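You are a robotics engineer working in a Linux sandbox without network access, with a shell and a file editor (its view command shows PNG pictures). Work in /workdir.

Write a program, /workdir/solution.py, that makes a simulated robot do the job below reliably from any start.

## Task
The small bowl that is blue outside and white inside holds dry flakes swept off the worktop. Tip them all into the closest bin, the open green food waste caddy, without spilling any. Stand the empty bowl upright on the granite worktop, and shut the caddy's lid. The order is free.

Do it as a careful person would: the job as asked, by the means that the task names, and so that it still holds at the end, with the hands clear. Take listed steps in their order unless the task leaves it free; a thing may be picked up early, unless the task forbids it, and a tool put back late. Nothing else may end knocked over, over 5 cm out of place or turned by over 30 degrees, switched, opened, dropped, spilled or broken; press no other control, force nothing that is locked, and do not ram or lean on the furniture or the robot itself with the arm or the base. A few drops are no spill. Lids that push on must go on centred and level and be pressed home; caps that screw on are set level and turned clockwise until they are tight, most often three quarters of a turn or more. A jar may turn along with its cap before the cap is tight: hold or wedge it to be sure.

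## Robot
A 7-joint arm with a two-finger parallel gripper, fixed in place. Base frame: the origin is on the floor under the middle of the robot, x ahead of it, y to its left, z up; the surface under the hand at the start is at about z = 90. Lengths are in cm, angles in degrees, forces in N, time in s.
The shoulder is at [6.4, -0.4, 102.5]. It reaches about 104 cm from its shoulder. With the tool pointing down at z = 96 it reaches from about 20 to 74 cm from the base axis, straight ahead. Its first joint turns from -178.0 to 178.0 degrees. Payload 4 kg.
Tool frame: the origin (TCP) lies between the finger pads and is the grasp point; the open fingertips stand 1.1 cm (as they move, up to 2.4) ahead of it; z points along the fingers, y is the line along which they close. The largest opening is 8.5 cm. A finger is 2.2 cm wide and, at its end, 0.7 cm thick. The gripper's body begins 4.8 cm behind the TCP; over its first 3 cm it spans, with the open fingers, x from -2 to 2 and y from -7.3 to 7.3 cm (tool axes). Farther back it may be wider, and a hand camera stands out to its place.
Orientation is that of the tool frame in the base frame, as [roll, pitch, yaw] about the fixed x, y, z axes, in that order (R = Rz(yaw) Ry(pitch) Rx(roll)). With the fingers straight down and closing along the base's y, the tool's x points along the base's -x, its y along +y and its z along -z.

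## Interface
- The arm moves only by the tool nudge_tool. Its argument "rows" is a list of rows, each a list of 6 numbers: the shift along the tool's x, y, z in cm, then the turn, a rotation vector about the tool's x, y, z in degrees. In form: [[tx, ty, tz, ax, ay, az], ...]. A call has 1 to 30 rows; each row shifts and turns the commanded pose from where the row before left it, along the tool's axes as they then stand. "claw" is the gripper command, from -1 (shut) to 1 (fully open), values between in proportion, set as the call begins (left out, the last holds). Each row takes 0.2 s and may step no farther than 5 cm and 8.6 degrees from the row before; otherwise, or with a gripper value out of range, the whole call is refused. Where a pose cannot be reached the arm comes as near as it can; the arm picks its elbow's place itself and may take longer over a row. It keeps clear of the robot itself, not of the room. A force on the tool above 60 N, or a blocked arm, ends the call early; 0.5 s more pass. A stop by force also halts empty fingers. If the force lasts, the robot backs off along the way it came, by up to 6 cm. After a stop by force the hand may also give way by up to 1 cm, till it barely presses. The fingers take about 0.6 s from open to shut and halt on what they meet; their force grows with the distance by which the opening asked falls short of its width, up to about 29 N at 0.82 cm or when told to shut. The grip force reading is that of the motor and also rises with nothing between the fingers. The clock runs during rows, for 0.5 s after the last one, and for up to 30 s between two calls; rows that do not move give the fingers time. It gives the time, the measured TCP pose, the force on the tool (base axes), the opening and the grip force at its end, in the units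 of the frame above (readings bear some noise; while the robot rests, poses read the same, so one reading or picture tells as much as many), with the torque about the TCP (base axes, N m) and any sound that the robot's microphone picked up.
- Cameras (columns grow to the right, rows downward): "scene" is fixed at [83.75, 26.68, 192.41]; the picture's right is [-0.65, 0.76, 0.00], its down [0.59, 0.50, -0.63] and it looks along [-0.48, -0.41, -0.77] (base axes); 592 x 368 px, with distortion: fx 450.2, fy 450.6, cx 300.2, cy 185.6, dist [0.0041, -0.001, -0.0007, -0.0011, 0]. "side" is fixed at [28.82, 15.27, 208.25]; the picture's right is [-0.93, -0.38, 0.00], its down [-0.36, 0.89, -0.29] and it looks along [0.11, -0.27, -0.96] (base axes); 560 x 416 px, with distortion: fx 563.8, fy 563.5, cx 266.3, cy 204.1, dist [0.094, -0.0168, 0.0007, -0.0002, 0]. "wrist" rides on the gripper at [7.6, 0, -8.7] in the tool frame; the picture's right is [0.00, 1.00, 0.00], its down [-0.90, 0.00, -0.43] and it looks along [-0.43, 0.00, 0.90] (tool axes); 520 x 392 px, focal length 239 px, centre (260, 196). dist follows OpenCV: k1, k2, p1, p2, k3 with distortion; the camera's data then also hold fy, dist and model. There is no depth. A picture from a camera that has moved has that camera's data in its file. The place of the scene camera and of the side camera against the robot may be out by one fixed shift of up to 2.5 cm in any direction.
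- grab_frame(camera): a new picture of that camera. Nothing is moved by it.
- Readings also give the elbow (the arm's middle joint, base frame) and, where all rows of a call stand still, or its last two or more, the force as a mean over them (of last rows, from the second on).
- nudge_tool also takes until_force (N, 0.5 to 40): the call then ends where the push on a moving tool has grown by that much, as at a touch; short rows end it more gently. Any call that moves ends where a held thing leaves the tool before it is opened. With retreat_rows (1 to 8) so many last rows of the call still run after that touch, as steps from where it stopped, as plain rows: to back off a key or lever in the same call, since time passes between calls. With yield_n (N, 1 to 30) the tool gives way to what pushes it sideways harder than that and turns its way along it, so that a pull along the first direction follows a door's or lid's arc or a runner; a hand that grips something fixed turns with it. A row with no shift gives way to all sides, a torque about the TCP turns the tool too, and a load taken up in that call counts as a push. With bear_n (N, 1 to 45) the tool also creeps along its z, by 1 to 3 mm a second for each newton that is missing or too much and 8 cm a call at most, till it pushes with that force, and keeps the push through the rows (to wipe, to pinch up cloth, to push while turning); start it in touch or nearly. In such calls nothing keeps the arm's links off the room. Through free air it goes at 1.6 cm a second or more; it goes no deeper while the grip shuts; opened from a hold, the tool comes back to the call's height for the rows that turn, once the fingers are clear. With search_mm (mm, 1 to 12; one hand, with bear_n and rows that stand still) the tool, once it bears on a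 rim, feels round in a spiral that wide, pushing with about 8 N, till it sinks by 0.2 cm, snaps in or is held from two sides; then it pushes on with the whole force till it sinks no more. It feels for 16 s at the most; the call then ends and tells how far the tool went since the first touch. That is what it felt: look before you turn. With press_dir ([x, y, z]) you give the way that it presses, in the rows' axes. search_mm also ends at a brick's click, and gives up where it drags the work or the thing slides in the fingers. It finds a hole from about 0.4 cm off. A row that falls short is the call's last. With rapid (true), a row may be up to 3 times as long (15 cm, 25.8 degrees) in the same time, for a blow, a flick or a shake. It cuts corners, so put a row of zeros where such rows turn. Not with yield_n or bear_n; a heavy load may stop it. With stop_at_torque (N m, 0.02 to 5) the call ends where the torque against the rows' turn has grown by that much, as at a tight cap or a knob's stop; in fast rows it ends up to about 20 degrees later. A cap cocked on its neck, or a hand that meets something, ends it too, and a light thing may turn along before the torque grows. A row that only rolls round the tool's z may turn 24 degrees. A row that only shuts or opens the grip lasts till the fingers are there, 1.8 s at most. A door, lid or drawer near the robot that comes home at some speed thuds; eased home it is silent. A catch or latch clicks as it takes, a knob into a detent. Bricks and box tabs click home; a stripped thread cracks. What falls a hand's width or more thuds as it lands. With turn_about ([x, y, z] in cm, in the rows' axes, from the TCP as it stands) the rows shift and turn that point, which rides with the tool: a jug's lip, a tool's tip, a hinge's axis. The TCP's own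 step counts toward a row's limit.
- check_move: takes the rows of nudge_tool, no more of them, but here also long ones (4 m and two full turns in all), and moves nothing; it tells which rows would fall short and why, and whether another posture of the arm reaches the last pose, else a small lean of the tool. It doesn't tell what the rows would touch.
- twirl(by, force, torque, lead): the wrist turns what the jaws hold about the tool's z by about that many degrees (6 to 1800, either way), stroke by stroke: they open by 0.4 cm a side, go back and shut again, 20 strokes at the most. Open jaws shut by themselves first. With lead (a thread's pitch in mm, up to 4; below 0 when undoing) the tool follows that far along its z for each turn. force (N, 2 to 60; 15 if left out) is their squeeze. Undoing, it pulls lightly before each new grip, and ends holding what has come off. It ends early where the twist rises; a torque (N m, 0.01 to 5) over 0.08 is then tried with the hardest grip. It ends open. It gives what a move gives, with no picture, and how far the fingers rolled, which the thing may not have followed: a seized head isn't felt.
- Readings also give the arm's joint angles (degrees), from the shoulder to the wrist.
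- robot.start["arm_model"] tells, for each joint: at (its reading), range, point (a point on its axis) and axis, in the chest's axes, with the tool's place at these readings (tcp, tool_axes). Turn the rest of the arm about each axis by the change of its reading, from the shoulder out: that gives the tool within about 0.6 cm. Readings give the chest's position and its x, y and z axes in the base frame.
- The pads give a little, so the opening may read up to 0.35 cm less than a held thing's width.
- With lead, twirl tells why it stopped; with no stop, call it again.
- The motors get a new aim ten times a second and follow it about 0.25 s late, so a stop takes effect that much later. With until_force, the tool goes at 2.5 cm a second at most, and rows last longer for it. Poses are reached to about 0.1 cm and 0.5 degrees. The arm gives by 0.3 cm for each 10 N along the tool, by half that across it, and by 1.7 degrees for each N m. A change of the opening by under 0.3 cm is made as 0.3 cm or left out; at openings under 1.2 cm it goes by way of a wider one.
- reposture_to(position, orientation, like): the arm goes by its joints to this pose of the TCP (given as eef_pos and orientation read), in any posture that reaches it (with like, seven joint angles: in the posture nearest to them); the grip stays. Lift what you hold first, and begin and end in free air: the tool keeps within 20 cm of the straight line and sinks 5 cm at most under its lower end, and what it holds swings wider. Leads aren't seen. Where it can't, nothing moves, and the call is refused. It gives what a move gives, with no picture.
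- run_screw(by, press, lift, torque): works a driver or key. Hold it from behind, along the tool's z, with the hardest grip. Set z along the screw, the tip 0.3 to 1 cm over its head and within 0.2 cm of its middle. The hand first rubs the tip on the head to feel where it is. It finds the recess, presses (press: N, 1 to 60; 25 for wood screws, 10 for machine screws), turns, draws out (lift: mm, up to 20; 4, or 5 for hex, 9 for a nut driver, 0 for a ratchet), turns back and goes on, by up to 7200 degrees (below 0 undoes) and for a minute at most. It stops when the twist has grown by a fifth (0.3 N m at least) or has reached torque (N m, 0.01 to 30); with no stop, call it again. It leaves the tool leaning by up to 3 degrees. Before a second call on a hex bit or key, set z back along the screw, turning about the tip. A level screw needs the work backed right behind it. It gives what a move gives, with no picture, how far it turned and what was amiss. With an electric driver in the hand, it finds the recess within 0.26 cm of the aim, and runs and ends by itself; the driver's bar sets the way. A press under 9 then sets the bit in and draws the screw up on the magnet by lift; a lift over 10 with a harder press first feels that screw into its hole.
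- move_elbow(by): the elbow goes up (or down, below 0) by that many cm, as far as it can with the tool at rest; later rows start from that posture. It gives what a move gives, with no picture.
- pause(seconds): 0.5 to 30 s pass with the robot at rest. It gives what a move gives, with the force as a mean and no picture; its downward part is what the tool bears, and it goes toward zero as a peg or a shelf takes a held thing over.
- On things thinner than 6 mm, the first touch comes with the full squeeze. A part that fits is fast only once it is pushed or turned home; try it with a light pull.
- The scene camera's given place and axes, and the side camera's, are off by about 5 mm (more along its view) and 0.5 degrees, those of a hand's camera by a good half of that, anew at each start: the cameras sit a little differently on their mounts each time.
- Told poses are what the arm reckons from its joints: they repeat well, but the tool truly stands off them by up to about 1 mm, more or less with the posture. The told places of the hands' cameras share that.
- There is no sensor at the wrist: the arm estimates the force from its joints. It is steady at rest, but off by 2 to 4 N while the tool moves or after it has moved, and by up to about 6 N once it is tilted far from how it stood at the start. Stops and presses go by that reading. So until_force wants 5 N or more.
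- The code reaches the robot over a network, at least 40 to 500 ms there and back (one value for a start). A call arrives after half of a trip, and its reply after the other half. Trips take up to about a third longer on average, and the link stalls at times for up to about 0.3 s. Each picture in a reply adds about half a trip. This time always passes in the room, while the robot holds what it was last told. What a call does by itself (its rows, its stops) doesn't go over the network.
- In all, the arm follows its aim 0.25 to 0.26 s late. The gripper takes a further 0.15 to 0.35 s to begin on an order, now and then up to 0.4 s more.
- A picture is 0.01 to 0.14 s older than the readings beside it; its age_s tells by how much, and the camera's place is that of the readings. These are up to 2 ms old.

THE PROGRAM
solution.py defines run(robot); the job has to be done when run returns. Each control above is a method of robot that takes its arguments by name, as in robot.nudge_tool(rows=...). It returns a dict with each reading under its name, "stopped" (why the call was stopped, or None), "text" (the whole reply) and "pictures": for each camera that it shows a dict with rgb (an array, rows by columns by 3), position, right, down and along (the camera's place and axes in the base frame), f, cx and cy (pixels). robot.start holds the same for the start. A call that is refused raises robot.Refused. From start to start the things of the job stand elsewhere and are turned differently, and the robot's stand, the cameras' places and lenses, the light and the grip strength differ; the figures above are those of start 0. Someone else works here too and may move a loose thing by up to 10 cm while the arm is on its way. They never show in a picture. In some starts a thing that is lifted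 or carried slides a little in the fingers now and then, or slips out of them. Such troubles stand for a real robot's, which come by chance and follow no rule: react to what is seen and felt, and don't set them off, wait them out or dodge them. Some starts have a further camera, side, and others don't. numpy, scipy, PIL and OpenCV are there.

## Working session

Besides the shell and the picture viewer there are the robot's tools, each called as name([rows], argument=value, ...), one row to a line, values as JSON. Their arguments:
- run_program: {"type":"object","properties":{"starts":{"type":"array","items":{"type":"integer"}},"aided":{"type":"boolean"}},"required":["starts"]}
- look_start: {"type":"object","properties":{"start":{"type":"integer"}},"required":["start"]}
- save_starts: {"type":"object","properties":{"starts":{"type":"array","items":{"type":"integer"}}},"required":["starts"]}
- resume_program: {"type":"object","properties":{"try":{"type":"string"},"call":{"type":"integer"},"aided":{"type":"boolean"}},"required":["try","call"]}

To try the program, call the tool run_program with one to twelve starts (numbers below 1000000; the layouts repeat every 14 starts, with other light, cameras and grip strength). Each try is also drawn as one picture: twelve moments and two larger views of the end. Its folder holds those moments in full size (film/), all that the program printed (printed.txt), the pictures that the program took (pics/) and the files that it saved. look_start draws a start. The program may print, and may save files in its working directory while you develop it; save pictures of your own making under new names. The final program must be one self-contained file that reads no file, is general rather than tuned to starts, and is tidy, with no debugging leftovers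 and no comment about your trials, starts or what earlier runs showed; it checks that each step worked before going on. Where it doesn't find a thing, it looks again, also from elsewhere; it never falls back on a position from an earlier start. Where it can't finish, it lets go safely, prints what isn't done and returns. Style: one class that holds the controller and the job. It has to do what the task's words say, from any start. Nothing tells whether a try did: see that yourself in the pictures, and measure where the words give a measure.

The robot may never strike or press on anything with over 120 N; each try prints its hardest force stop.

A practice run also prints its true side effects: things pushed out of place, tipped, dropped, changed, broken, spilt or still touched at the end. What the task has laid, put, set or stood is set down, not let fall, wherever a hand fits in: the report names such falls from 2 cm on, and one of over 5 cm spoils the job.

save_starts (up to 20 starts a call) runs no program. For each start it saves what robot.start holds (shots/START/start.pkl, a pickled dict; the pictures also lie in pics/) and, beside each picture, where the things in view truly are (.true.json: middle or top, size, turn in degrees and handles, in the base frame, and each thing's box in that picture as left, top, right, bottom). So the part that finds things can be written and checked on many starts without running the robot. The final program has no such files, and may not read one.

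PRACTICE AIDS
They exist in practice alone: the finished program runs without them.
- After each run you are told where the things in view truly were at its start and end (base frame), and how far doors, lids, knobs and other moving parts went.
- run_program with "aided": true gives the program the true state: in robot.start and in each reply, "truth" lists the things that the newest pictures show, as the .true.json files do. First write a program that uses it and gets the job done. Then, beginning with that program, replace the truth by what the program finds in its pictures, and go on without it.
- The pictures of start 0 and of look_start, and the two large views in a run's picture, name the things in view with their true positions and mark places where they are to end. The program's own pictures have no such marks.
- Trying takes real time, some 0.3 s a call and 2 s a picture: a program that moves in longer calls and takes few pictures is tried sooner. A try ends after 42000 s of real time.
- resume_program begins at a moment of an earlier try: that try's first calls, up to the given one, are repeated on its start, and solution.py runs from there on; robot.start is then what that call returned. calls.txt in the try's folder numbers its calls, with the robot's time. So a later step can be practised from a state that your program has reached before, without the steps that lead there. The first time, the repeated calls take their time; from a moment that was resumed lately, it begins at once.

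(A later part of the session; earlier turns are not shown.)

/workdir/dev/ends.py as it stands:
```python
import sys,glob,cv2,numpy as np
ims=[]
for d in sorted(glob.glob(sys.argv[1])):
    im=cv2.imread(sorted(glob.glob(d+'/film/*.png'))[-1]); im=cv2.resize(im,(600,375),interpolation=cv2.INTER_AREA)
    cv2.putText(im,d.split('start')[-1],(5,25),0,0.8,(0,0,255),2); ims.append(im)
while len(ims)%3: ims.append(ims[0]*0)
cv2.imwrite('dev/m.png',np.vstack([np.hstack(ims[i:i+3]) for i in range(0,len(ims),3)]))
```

View /workdir/dev/m.png

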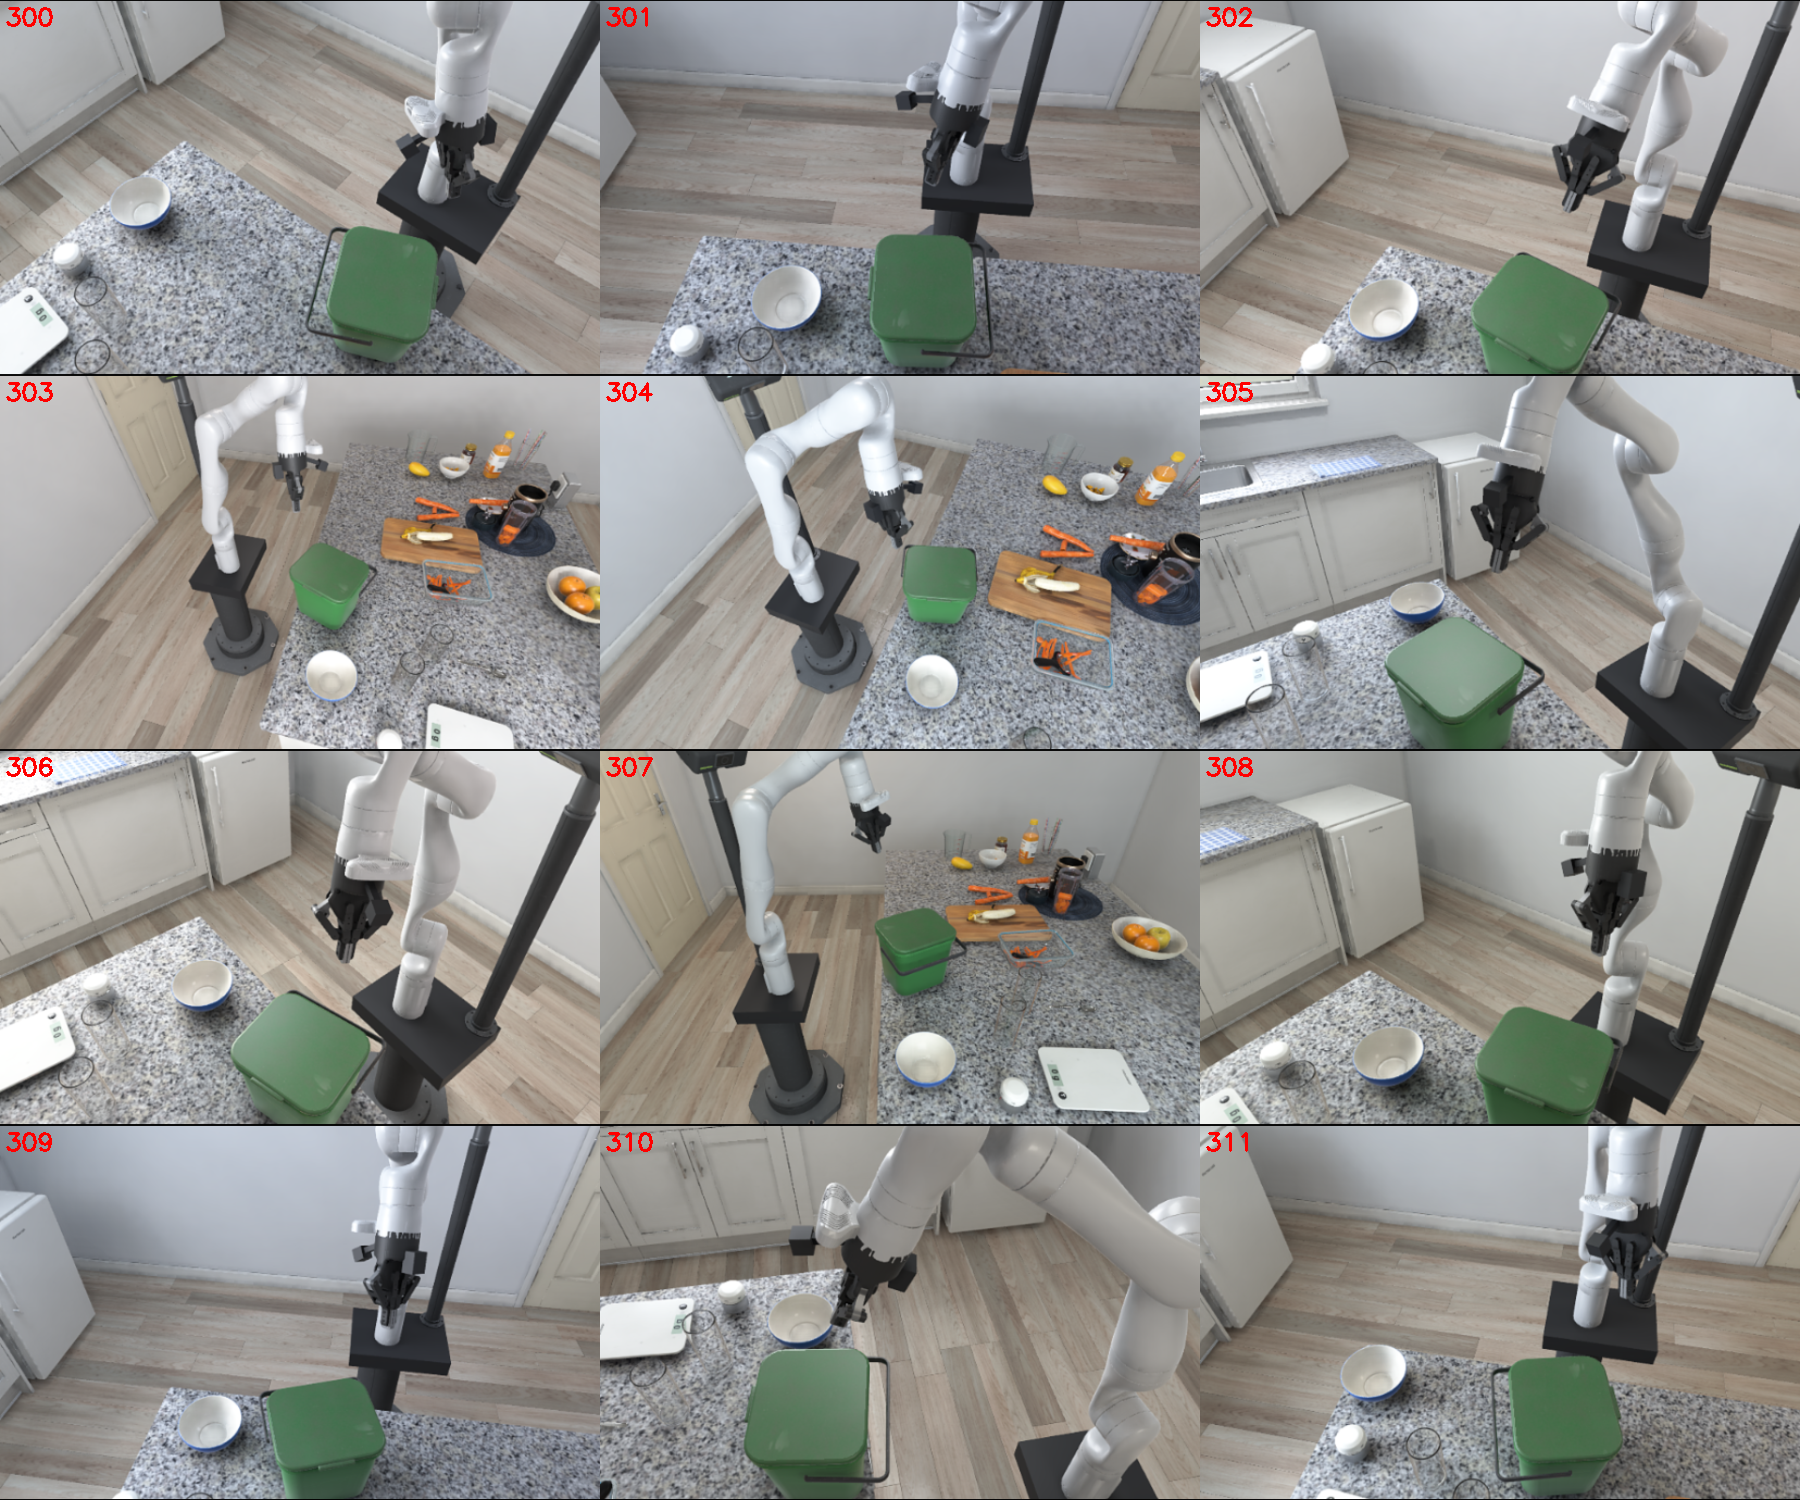

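run_program(starts=[312,313,314,315,316,317,318,319,320,321,326,327])

```text
start 312: the program ran to its end; ended at 120 s after 85 calls; force stops 0; side effects: none; picture: runs/028_start312/film.png
truly, at the start (base frame, cm): cereal bowl middle [66.9, -33.7, 93.4], turned -36.0 degrees; food waste caddy middle [63.0, 12.9, 99.4], turned -11.0 degrees; island worktop top [107.0, 23.0, 90.0], turned -90.0 degrees; food waste caddy lid middle [65.5, 25.7, 117.9], turned to 108.0 degrees (shut 0.0, open 108.0); food waste caddy handle middle [64.8, 22.1, 105.3], turned to -94.0 degrees (shut -94.0, open 94.0)
truly, at the end (base frame, cm): cereal bowl middle [66.9, -33.8, 93.4], turned -38.0 degrees; food waste caddy middle [63.0, 12.9, 99.4], turned -11.0 degrees; island worktop top [107.0, 23.0, 90.0], turned -90.0 degrees; food waste caddy lid middle [63.0, 12.8, 109.5], turned to -0.0 degrees (shut 0.0, open 108.0); food waste caddy handle middle [64.8, 22.1, 105.3], turned to -94.0 degrees (shut -94.0, open 94.0)
truly, parts that move: food waste caddy lid turns from 0 (shut) to 108 (open) degrees: 108 at the start, -0 to 108 on the way, -0 at the end; food waste caddy handle turns from -94 (shut) to 94 (open) degrees: -94 at the start, -94 to -94 on the way, -94 at the end; top island storage unit drawer slides from 0 (shut) to 475 (open) mm: 0 at the start, 0 to 0 on the way, 0 at the end; dial turns from 0 (shut) to 355 (open) degrees: 0 at the start, 0 to 0 on the way, 0 at the end; second island storage unit drawer slides from 0 (shut) to 475 (open) mm: 0 at the start, 0 to 0 on the way, 0 at the end
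The job is done.

start 313: the program ran to its end; ended at 106 s after 80 calls; force stops 0; side effects: none; picture: runs/028_start313/film.png
truly, at the start (base frame, cm): cereal bowl middle [64.1, -26.2, 93.4], turned 12.0 degrees; food waste caddy middle [64.7, -1.7, 99.4], turned 69.0 degrees; food waste caddy lid middle [52.6, 3.0, 117.9], turned to 108.0 degrees (shut 0.0, open 108.0); food waste caddy handle middle [56.0, 1.7, 105.3], turned to -94.0 degrees (shut -94.0, open 94.0)
truly, at the end (base frame, cm): cereal bowl middle [64.5, -26.4, 93.4], turned 11.0 degrees; food waste caddy middle [64.7, -1.7, 99.4], turned 69.0 degrees; island worktop top [102.0, 28.0, 90.0], turned -90.0 degrees; food waste caddy lid middle [64.8, -1.7, 109.5], turned to -0.0 degrees (shut 0.0, open 108.0); food waste caddy handle middle [56.0, 1.7, 105.3], turned to -94.0 degrees (shut -94.0, open 94.0)
truly, parts that move: food waste caddy lid turns from 0 (shut) to 108 (open) degrees: 108 at the start, -0 to 108 on the way, -0 at the end; food waste caddy handle turns from -94 (shut) to 94 (open) degrees: -94 at the start, -94 to -94 on the way, -94 at the end; dial turns from 0 (shut) to 355 (open) degrees: 0 at the start, 0 to 0 on the way, 0 at the end; kitchen scale tare button slides from 0 (shut) to 2 (open) mm: -0 at the start, -0 to -0 on the way, -0 at the end; peeler swivel turns from -30 (shut) to 30 (open) degrees: 18.7 at the start, 18.7 to 18.7 on the way, 18.7 at the end
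The job is done.

start 314: the program ran to its end; ended at 149 s after 98 calls; force stops 0; side effects: none; picture: runs/028_start314/film.png
truly, at the start (base frame, cm): cereal bowl middle [70.7, -50.5, 93.4], turned 158.0 degrees; food waste caddy middle [56.8, 10.6, 99.4], turned -156.0 degrees; island worktop top [102.0, 23.0, 90.0], turned -90.0 degrees; food waste caddy lid middle [62.1, -1.3, 117.9], turned to 108.0 degrees (shut 0.0, open 108.0); food waste caddy handle middle [60.6, 2.0, 105.3], turned to -94.0 degrees (shut -94.0, open 94.0)
truly, at the end (base frame, cm): cereal bowl middle [70.3, -50.9, 93.4], turned 157.0 degrees; food waste caddy middle [56.8, 10.6, 99.4], turned -156.0 degrees; island worktop top [102.0, 23.0, 90.0], turned -90.0 degrees; food waste caddy lid middle [56.8, 10.7, 109.5], turned to -0.0 degrees (shut 0.0, open 108.0); food waste caddy handle middle [60.6, 2.0, 105.3], turned to -94.0 degrees (shut -94.0, open 94.0)
truly, parts that move: food waste caddy lid turns from 0 (shut) to 108 (open) degrees: 108 at the start, -0 to 108 on the way, -0 at the end; food waste caddy handle turns from -94 (shut) to 94 (open) degrees: -94 at the start, -94 to -94 on the way, -94 at the end; dial turns from 0 (shut) to 355 (open) degrees: 0 at the start, 0 to 0 on the way, 0 at the end; top island storage unit drawer slides from 0 (shut) to 475 (open) mm: 0 at the start, 0 to 0 on the way, 0 at the end; kitchen scale tare button slides from 0 (shut) to 2 (open) mm: -0 at the start, -0 to -0 on the way, -0 at the end
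The job is done.

start 315: the program ran to its end; ended at 138 s after 79 calls; force stops 0; side effects: none; picture: runs/028_start315/film.png
truly, at the start (base frame, cm): cereal bowl middle [64.4, -39.0, 93.4], turned 4.0 degrees; food waste caddy middle [65.0, -10.1, 99.4], turned 3.0 degrees; island worktop top [102.0, 18.0, 90.0], turned -90.0 degrees; food waste caddy lid middle [64.2, 2.9, 117.9], turned to 108.0 degrees (shut 0.0, open 108.0); food waste caddy handle middle [64.5, -0.8, 105.3], turned to -94.0 degrees (shut -94.0, open 94.0); tall glass middle [85.4, -29.0, 97.5], turned -90.0 degrees; tall glass middle [77.4, -40.0, 97.5], turned -90.0 degrees
truly, at the end (base frame, cm): cereal bowl middle [64.9, -38.8, 93.4], turned 5.0 degrees; food waste caddy middle [65.0, -10.1, 99.4], turned 3.0 degrees; island worktop top [102.0, 18.0, 90.0], turned -90.0 degrees; food waste caddy lid middle [65.0, -10.2, 109.5], turned to -0.0 degrees (shut 0.0, open 108.0); food waste caddy handle middle [64.5, -0.8, 105.3], turned to -94.0 degrees (shut -94.0, open 94.0)
truly, parts that move: food waste caddy lid turns from 0 (shut) to 108 (open) degrees: 108 at the start, -0 to 108 on the way, -0 at the end; food waste caddy handle turns from -94 (shut) to 94 (open) degrees: -94 at the start, -94 to -94 on the way, -94 at the end; dial turns from 0 (shut) to 355 (open) degrees: 0 at the start, 0 to 0 on the way, 0 at the end; top island storage unit drawer slides from 0 (shut) to 475 (open) mm: 0 at the start, 0 to 0 on the way, 0 at the end; kitchen scale tare button slides from 0 (shut) to 2 (open) mm: -0 at the start, -0 to -0 on the way, -0 at the end
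The job is done.

start 316: the program ran to its end; ended at 106 s after 80 calls; force stops 0; side effects: none; picture: runs/028_start316/film.png
truly, at the start (base frame, cm): cereal bowl middle [66.5, -49.9, 93.4], turned -107.0 degrees; food waste caddy middle [63.7, -16.2, 99.4], turned 78.0 degrees; island worktop top [102.0, 23.0, 90.0], turned -90.0 degrees; food waste caddy lid middle [51.0, -13.5, 117.9], turned to 108.0 degrees (shut 0.0, open 108.0); food waste caddy handle middle [54.6, -14.2, 105.3], turned to -94.0 degrees (shut -94.0, open 94.0)
truly, at the end (base frame, cm): cereal bowl middle [65.6, -50.0, 93.4], turned -104.0 degrees; food waste caddy middle [63.6, -16.1, 99.4], turned 78.0 degrees; island worktop top [102.0, 23.0, 90.0], turned -90.0 degrees; food waste caddy lid middle [63.7, -16.2, 109.5], turned to -0.0 degrees (shut 0.0, open 108.0); food waste caddy handle middle [54.4, -14.2, 105.3], turned to -94.0 degrees (shut -94.0, open 94.0)
truly, parts that move: food waste caddy lid turns from 0 (shut) to 108 (open) degrees: 108 at the start, -0 to 108 on the way, -0 at the end; food waste caddy handle turns from -94 (shut) to 94 (open) degrees: -94 at the start, -94 to -94 on the way, -94 at the end; dial turns from 0 (shut) to 355 (open) degrees: 0 at the start, 0 to 0 on the way, 0 at the end; kitchen scale tare button slides from 0 (shut) to 2 (open) mm: -0 at the start, -0 to -0 on the way, -0 at the end; peeler swivel turns from -30 (shut) to 30 (open) degrees: 18.7 at the start, 18.7 to 18.7 on the way, 18.7 at the end
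The job is done.

start 317: the program ran to its end; ended at 152 s after 92 calls; force stops 0; side effects: none; picture: runs/028_start317/film.png
truly, at the start (base frame, cm): cereal bowl middle [63.5, -49.9, 93.4], turned 61.0 degrees; food waste caddy middle [56.5, -22.6, 99.4], turned -21.0 degrees; island worktop top [102.0, 18.0, 90.0], turned -90.0 degrees; food waste caddy lid middle [61.3, -10.5, 117.9], turned to 108.0 degrees (shut 0.0, open 108.0); food waste caddy handle middle [59.9, -13.9, 105.3], turned to -94.0 degrees (shut -94.0, open 94.0)
truly, at the end (base frame, cm): cereal bowl middle [63.6, -50.0, 93.4], turned 62.0 degrees; food waste caddy middle [56.5, -22.6, 99.4], turned -21.0 degrees; island worktop top [102.0, 18.0, 90.0], turned -90.0 degrees; food waste caddy lid middle [56.5, -22.7, 109.5], turned to -0.0 degrees (shut 0.0, open 108.0); food waste caddy handle middle [59.9, -13.9, 105.3], turned to -94.0 degrees (shut -94.0, open 94.0)
truly, parts that move: food waste caddy lid turns from 0 (shut) to 108 (open) degrees: 108 at the start, -0 to 108 on the way, -0 at the end; food waste caddy handle turns from -94 (shut) to 94 (open) degrees: -94 at the start, -94 to -94 on the way, -94 at the end; dial turns from 0 (shut) to 355 (open) degrees: 0 at the start, 0 to 0 on the way, 0 at the end; top island storage unit drawer slides from 0 (shut) to 475 (open) mm: 0 at the start, 0 to 0 on the way, 0 at the end; second island storage unit drawer slides from 0 (shut) to 475 (open) mm: 0 at the start, 0 to 0 on the way, 0 at the end; kitchen scale tare button slides from 0 (shut) to 2 (open) mm: -0 at the start, -0 to -0 on the way, -0 at the end
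The job is done.

start 318: the program ran to its end; ended at 107 s after 80 calls; force stops 0; side effects: none; picture: runs/028_start318/film.png
truly, at the start (base frame, cm): cereal bowl middle [63.4, -22.1, 93.4], turned -86.0 degrees; food waste caddy middle [56.5, 5.4, 99.4], turned 17.0 degrees; island worktop top [102.0, 23.0, 90.0], turned -90.0 degrees; food waste caddy lid middle [52.8, 17.9, 117.9], turned to 108.0 degrees (shut 0.0, open 108.0); food waste caddy handle middle [53.8, 14.4, 105.3], turned to -94.0 degrees (shut -94.0, open 94.0)
truly, at the end (base frame, cm): cereal bowl middle [63.9, -22.4, 93.4], turned -85.0 degrees; food waste caddy middle [56.5, 5.4, 99.4], turned 17.0 degrees; island worktop top [102.0, 23.0, 90.0], turned -90.0 degrees; food waste caddy lid middle [56.5, 5.3, 109.5], turned to -0.0 degrees (shut 0.0, open 108.0); food waste caddy handle middle [53.8, 14.4, 105.3], turned to -94.0 degrees (shut -94.0, open 94.0)
truly, parts that move: food waste caddy lid turns from 0 (shut) to 108 (open) degrees: 108 at the start, -0 to 108 on the way, -0 at the end; food waste caddy handle turns from -94 (shut) to 94 (open) degrees: -94 at the start, -94 to -94 on the way, -94 at the end; top island storage unit drawer slides from 0 (shut) to 475 (open) mm: 0 at the start, 0 to 0 on the way, 0 at the end; second island storage unit drawer slides from 0 (shut) to 475 (open) mm: 0 at the start, 0 to 0 on the way, 0 at the end
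The job is done.

start 319: the program ran to its end; ended at 109 s after 79 calls; force stops 0; side effects: none; picture: runs/028_start319/film.png
truly, at the start (base frame, cm): cereal bowl middle [54.6, -46.0, 93.4], turned 0.0 degrees; food waste caddy middle [63.8, -7.8, 99.4], turned 101.0 degrees; food waste caddy lid middle [51.0, -10.4, 117.9], turned to 108.0 degrees (shut 0.0, open 108.0); food waste caddy handle middle [54.6, -9.6, 105.3], turned to -94.0 degrees (shut -94.0, open 94.0); banana peel middle [83.2, 28.4, 93.6], turned -90.0 degrees; foot end of the peeled banana middle [83.8, 24.2, 94.2], turned 104.0 degrees
truly, at the end (base frame, cm): cereal bowl middle [54.7, -46.0, 93.4], turned 0.0 degrees; food waste caddy middle [63.8, -7.8, 99.4], turned 101.0 degrees; food waste caddy lid middle [63.9, -7.8, 109.5], turned to -0.0 degrees (shut 0.0, open 108.0); food waste caddy handle middle [54.6, -9.6, 105.3], turned to -94.0 degrees (shut -94.0, open 94.0)
truly, parts that move: food waste caddy lid turns from 0 (shut) to 108 (open) degrees: 108 at the start, -0 to 108 on the way, -0 at the end; food waste caddy handle turns from -94 (shut) to 94 (open) degrees: -94 at the start, -94 to -94 on the way, -94 at the end; dial turns from 0 (shut) to 355 (open) degrees: 0 at the start, 0 to 0 on the way, 0 at the end
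The job is done.

start 320: the program ran to its end; ended at 120 s after 80 calls; force stops 0; side effects: none; picture: runs/028_start320/film.png
truly, at the start (base frame, cm): cereal bowl middle [54.9, -27.8, 93.4], turned 90.0 degrees; food waste caddy middle [52.4, 8.8, 99.4], turned 106.0 degrees; food waste caddy lid middle [39.9, 5.2, 117.9], turned to 108.0 degrees (shut 0.0, open 108.0); food waste caddy handle middle [43.4, 6.2, 105.3], turned to -94.0 degrees (shut -94.0, open 94.0); tall glass middle [79.0, -26.8, 97.5], turned -90.0 degrees; top island storage unit drawer middle [65.2, -27.0, 78.0], slid to 0.0 (shut 0.0, open 47.5); dial middle [76.0, -44.8, 94.8], turned to 0.0 degrees (shut 0.0, open 355.0); kitchen timer middle [76.0, -44.8, 91.7], turned -80.0 degrees
truly, at the end (base frame, cm): cereal bowl middle [54.9, -27.6, 93.4], turned 92.0 degrees; food waste caddy middle [52.4, 8.8, 99.4], turned 106.0 degrees; food waste caddy lid middle [52.5, 8.8, 109.5], turned to -0.0 degrees (shut 0.0, open 108.0); food waste caddy handle middle [43.4, 6.2, 105.3], turned to -94.0 degrees (shut -94.0, open 94.0)
truly, parts that move: food waste caddy lid turns from 0 (shut) to 108 (open) degrees: 108 at the start, -0 to 108 on the way, -0 at the end; food waste caddy handle turns from -94 (shut) to 94 (open) degrees: -94 at the start, -94 to -94 on the way, -94 at the end; top island storage unit drawer slides from 0 (shut) to 475 (open) mm: 0 at the start, 0 to 0 on the way, 0 at the end; dial turns from 0 (shut) to 355 (open) degrees: 0 at the start, 0 to 0 on the way, 0 at the end; kitchen scale tare button slides from 0 (shut) to 2 (open) mm: -0 at the start, -0 to -0 on the way, -0 at the end; peeler swivel turns from -30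 (shut) to 30 (open) degrees: 18.7 at the start, 18.7 to 18.7 on the way, 18.7 at the end
The job is done.

start 321: the program ran to its end; ended at 150 s after 100 calls; force stops 0; side effects: none; picture: runs/028_start321/film.png
truly, at the start (base frame, cm): cereal bowl middle [58.8, -49.2, 93.4], turned 39.0 degrees; food waste caddy middle [57.0, -12.6, 99.4], turned -154.0 degrees; island worktop top [102.0, 18.0, 90.0], turned -90.0 degrees; food waste caddy lid middle [62.8, -24.3, 117.9], turned to 108.0 degrees (shut 0.0, open 108.0); food waste caddy handle middle [61.1, -21.0, 105.3], turned to -94.0 degrees (shut -94.0, open 94.0); banana peel middle [88.2, 23.4, 93.6], turned -90.0 degrees
truly, at the end (base frame, cm): cereal bowl middle [59.0, -48.7, 93.4], turned 27.0 degrees; food waste caddy middle [57.0, -12.7, 99.4], turned -154.0 degrees; island worktop top [102.0, 18.0, 90.0], turned -90.0 degrees; food waste caddy lid middle [57.0, -12.6, 109.5], turned to -0.0 degrees (shut 0.0, open 108.0); food waste caddy handle middle [61.2, -21.1, 105.3], turned to -94.0 degrees (shut -94.0, open 94.0)
truly, parts that move: food waste caddy lid turns from 0 (shut) to 108 (open) degrees: 108 at the start, -0 to 108 on the way, -0 at the end; food waste caddy handle turns from -94 (shut) to 94 (open) degrees: -94 at the start, -94 to -94 on the way, -94 at the end; dial turns from 0 (shut) to 355 (open) degrees: 0 at the start, 0 to 0 on the way, 0 at the end; top island storage unit drawer slides from 0 (shut) to 475 (open) mm: 0 at the start, 0 to 0 on the way, 0 at the end; kitchen scale tare button slides from 0 (shut) to 2 (open) mm: -0 at the start, -0 to -0 on the way, -0 at the end; second island storage unit drawer slides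 from 0 (shut) to 475 (open) mm: 0 at the start, 0 to 0 on the way, 0 at the end
The job is done.

start 326: the program ran to its end; ended at 131 s after 85 calls; force stops 0; side effects: none; picture: runs/028_start326/film.png
truly, at the start (base frame, cm): cereal bowl middle [66.9, -33.7, 93.4], turned -36.0 degrees; food waste caddy middle [63.0, 12.9, 99.4], turned -11.0 degrees; island worktop top [107.0, 23.0, 90.0], turned -90.0 degrees; food waste caddy lid middle [65.5, 25.7, 117.9], turned to 108.0 degrees (shut 0.0, open 108.0); food waste caddy handle middle [64.8, 22.1, 105.3], turned to -94.0 degrees (shut -94.0, open 94.0)
truly, at the end (base frame, cm): cereal bowl middle [66.8, -33.5, 93.4], turned -36.0 degrees; food waste caddy middle [63.0, 12.9, 99.4], turned -11.0 degrees; island worktop top [107.0, 23.0, 90.0], turned -90.0 degrees; food waste caddy lid middle [63.0, 12.8, 109.5], turned to -0.0 degrees (shut 0.0, open 108.0); food waste caddy handle middle [64.8, 22.1, 105.3], turned to -94.0 degrees (shut -94.0, open 94.0)
truly, parts that move: food waste caddy lid turns from 0 (shut) to 108 (open) degrees: 108 at the start, -0 to 108 on the way, -0 at the end; food waste caddy handle turns from -94 (shut) to 94 (open) degrees: -94 at the start, -94 to -94 on the way, -94 at the end; top island storage unit drawer slides from 0 (shut) to 475 (open) mm: 0 at the start, 0 to 0 on the way, 0 at the end; dial turns from 0 (shut) to 355 (open) degrees: 0 at the start, 0 to 0 on the way, 0 at the end
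The job is done.

start 327: the program ran to its end; ended at 102 s after 86 calls; force stops 0; side effects: none; picture: runs/028_start327/film.png
truly, at the start (base frame, cm): cereal bowl middle [64.1, -26.2, 93.4], turned 12.0 degrees; food waste caddy middle [64.7, -1.7, 99.4], turned 69.0 degrees; island worktop top [102.0, 28.0, 90.0], turned -90.0 degrees; food waste caddy lid middle [52.6, 3.0, 117.9], turned to 108.0 degrees (shut 0.0, open 108.0); food waste caddy handle middle [56.0, 1.7, 105.3], turned to -94.0 degrees (shut -94.0, open 94.0)
truly, at the end (base frame, cm): cereal bowl middle [63.5, -25.5, 93.4], turned 14.0 degrees; food waste caddy middle [64.7, -1.7, 99.4], turned 69.0 degrees; island worktop top [102.0, 28.0, 90.0], turned -90.0 degrees; food waste caddy lid middle [64.8, -1.7, 109.5], turned to -0.0 degrees (shut 0.0, open 108.0); food waste caddy handle middle [56.0, 1.7, 105.3], turned to -94.0 degrees (shut -94.0, open 94.0)
truly, parts that move: food waste caddy lid turns from 0 (shut) to 108 (open) degrees: 108 at the start, -0 to 108 on the way, -0 at the end; food waste caddy handle turns from -94 (shut) to 94 (open) degrees: -94 at the start, -94 to -94 on the way, -94 at the end; dial turns from 0 (shut) to 355 (open) degrees: 0 at the start, 0 to 0 on the way, 0 at the end; top island storage unit drawer slides from 0 (shut) to 475 (open) mm: 0 at the start, 0 to 0 on the way, 0 at the end; second island storage unit drawer slides from 0 (shut) to 475 (open) mm: 0 at the start, 0 to 0 on the way, 0 at the end; kitchen scale tare button slides from 0 (shut) to 2 (open) mm: -0 at the start, -0 to -0 on the way, -0 at the end
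The job is done.
```

```bash
cd /workdir && cat runs/028_start321/pics/002_wrist.json; echo; cat > dev/held.py <<'E'
import sys,glob,json,cv2,numpy as np
ims=[]
for d in sorted(glob.glob(sys.argv[1])):
    fs=sorted(glob.glob(d+'/pics/*_wrist.png'))
    js=[json.load(open(f[:-4]+'.json')) for f in fs]
    z=np.array([[v for k,v in j.items() if 'pos' in k][0][2] for j in js])
    o=np.argsort(z); a=o[0]; b=[i for i in o if abs(i-a)>3][0]; a,b=sorted((a,b))
    row=[]
    for i,t in ((a+1,'lifted'),(b-1,'last held'),(b+1,'let go')):
        im=cv2.resize(cv2.imread(fs[i]),(300,226),interpolation=cv2.INTER_AREA)
        cv2.putText(im,d.split('start')[-1]+' '+t,(3,16),0,0.55,(0,0,255),2); row.append(im)
    ims.append(np.hstack(row))
cv2.imwrite(sys.argv[2],np.vstack([np.hstack(ims[i:i+2]) for i in range(0,len(ims),2)]))
E
python dev/held.py 'runs/027*' dev/m1.png; python dev/held.py 'runs/028*' dev/m2.png; python dev/ends.py 'runs/028*'
```

```text
{"position": [41.49, 7.74, 121.73], "right": [-0.0008, 1.0, -0.0006], "down": [0.9023, 0.0009, 0.4309], "along": [0.4309, -0.0001, -0.9023], "f": 239.3, "cx": 260.0, "cy": 196.0, "age_s": 0.028}
```

View /workdir/dev/m1.png

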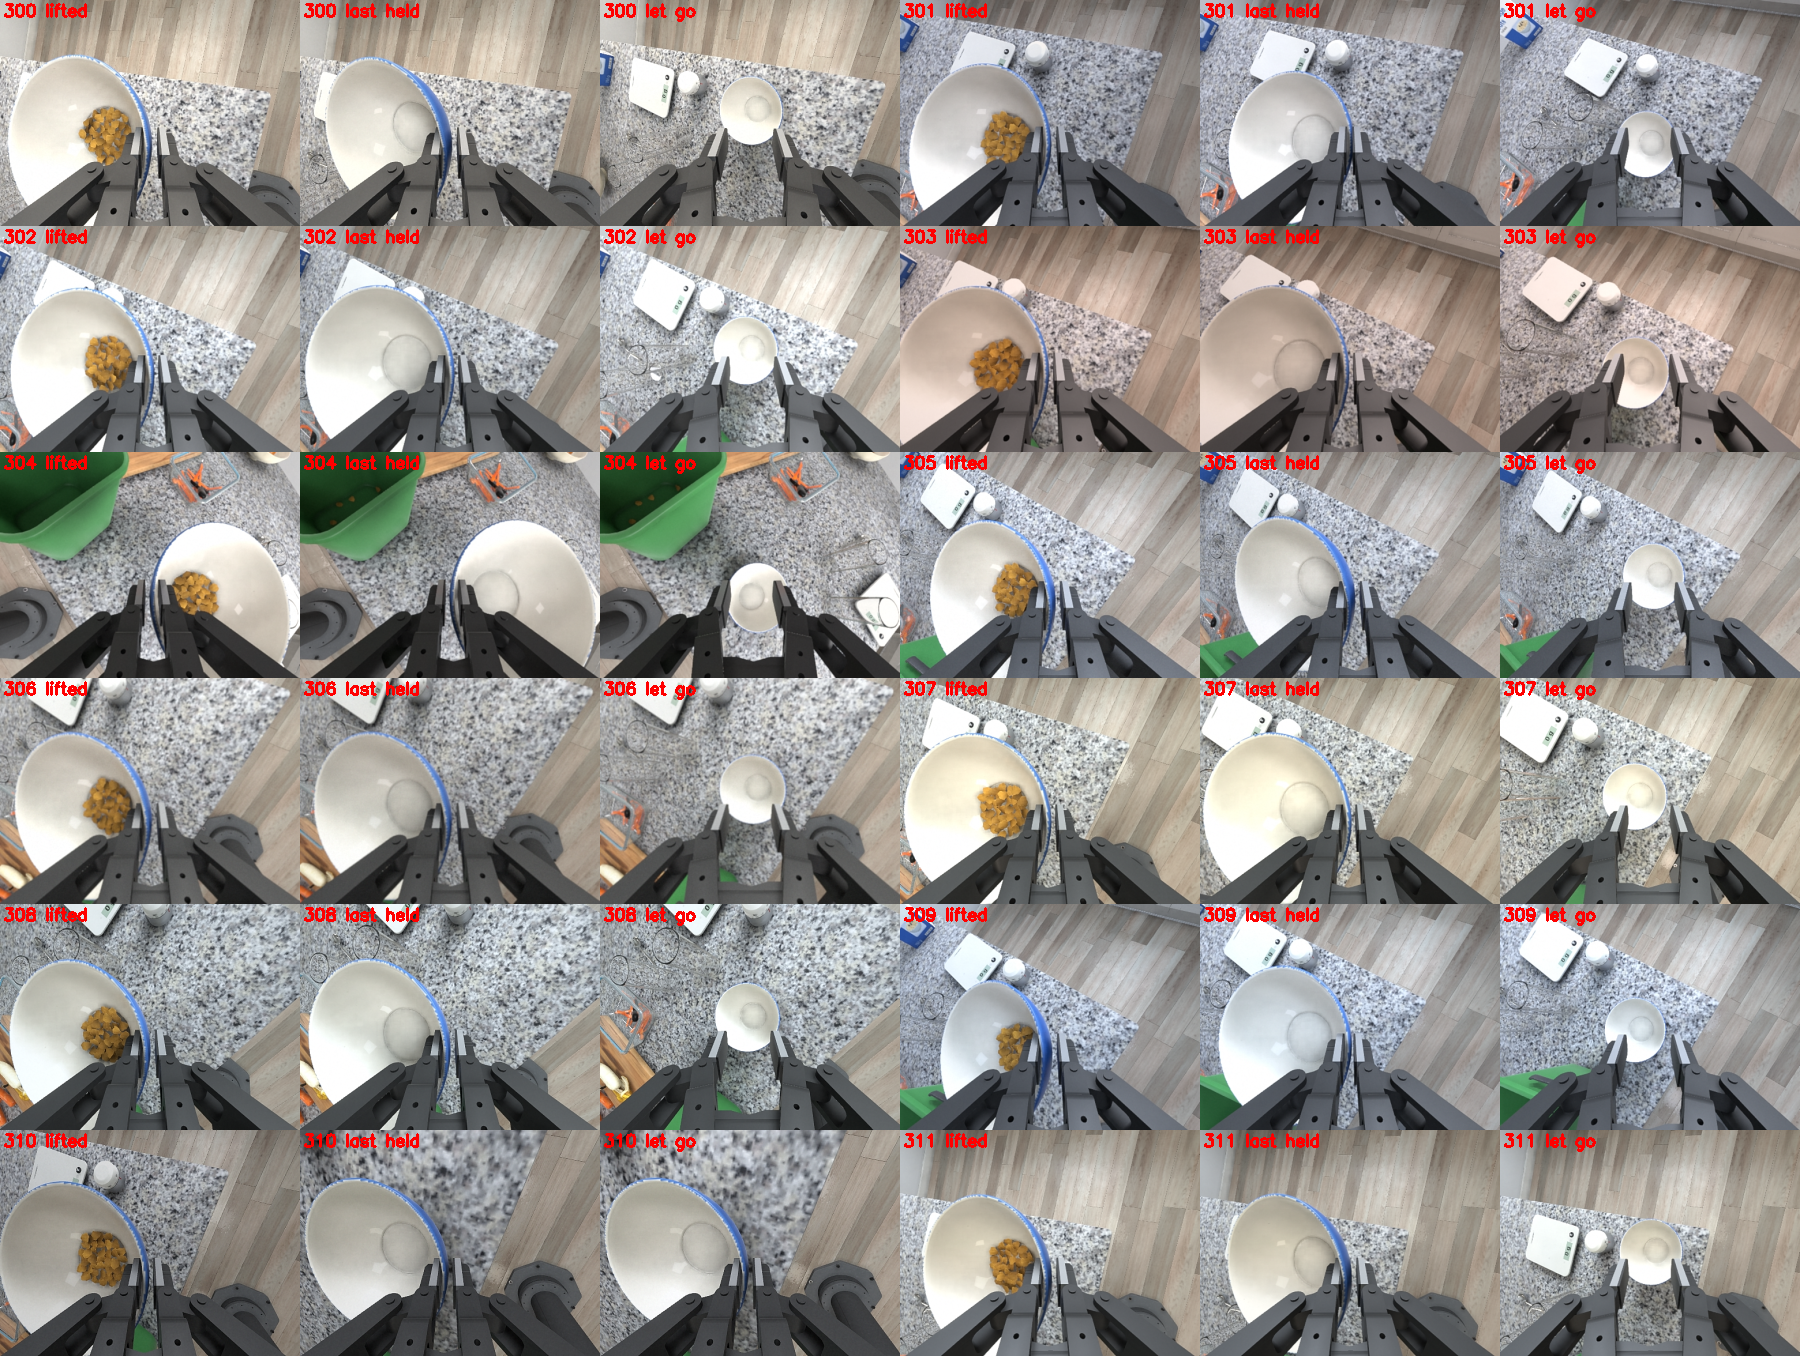

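View /workdir/dev/m2.png

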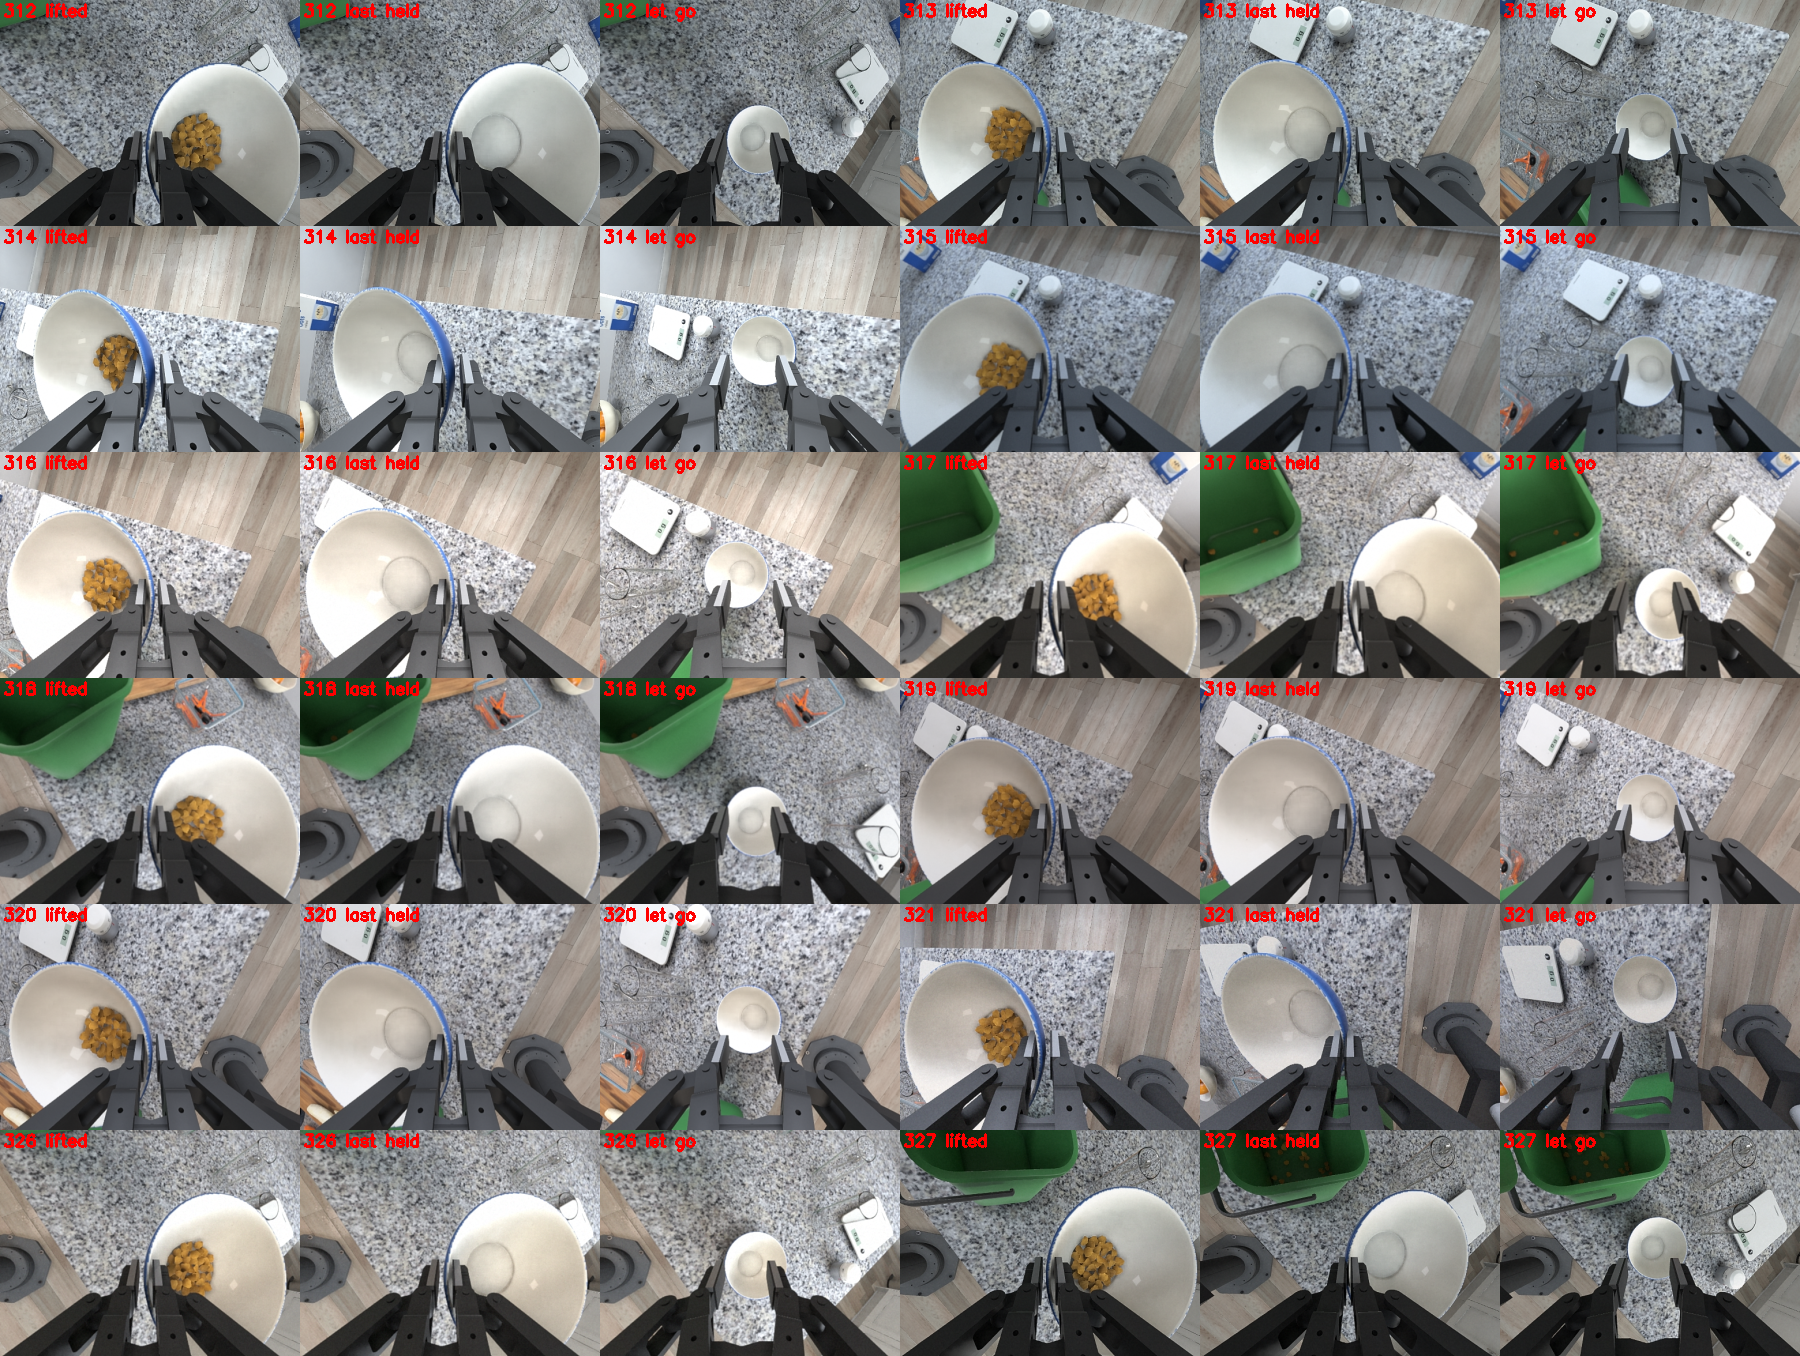

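View /workdir/dev/m.png

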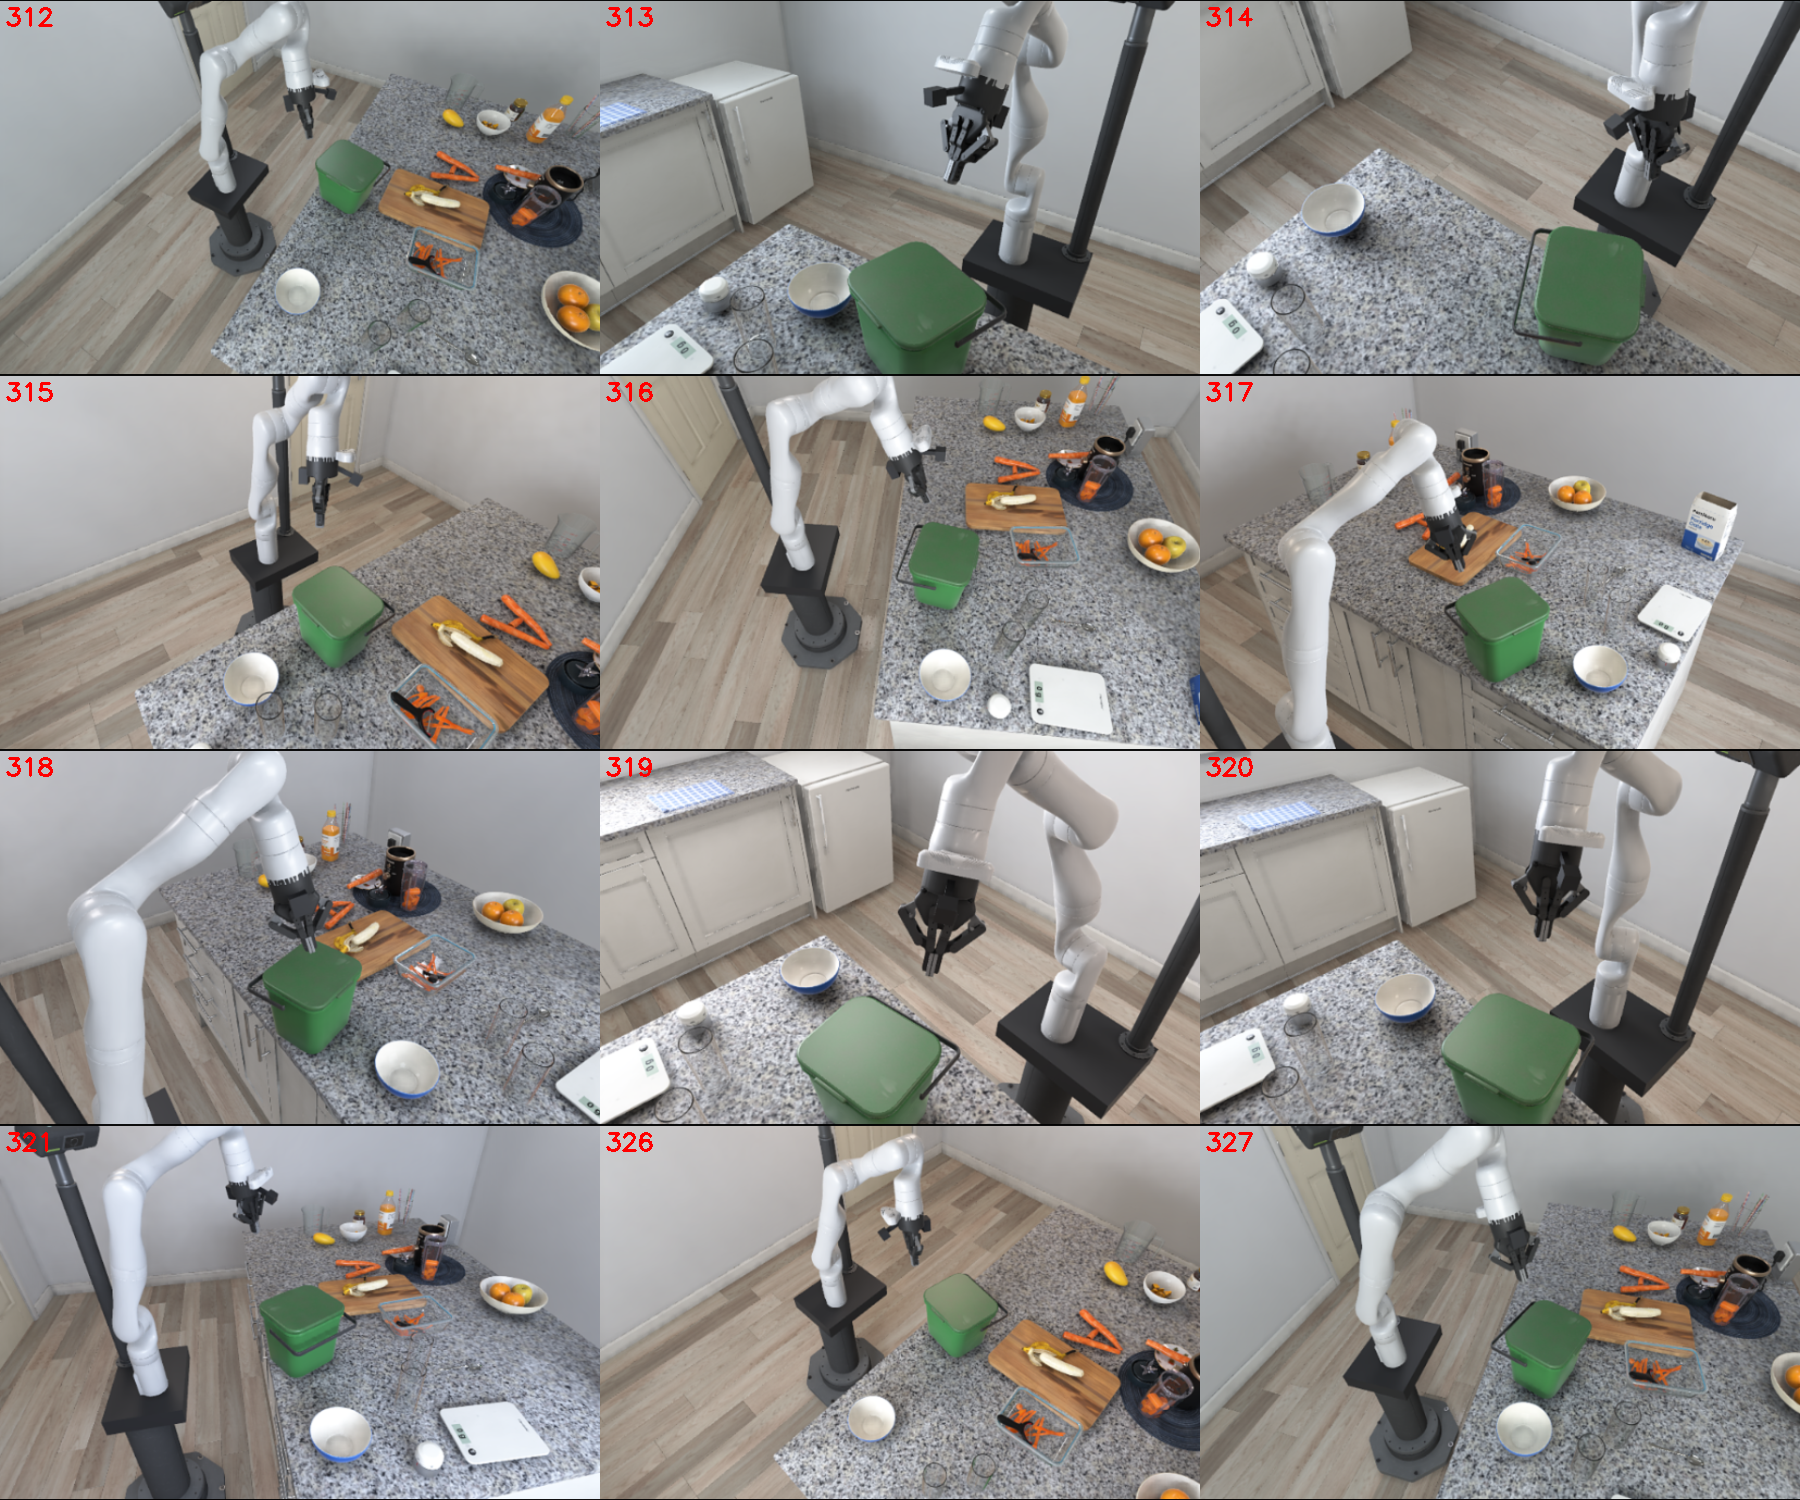

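```bash
cd /workdir && cmp solution.py runs/027_start300/solution.py && cmp solution.py runs/028_start327/solution.py && echo "final file is the one that was tried"; grep -nE 'open\(|pickle|imread|imwrite|truth|\.load' solution.py || echo "no file access or truth"; cat runs/02[78]*/printed.txt | sort | uniq -c
```

```text
final file is the one that was tried
no file access or truth
     24 The job is done.
```

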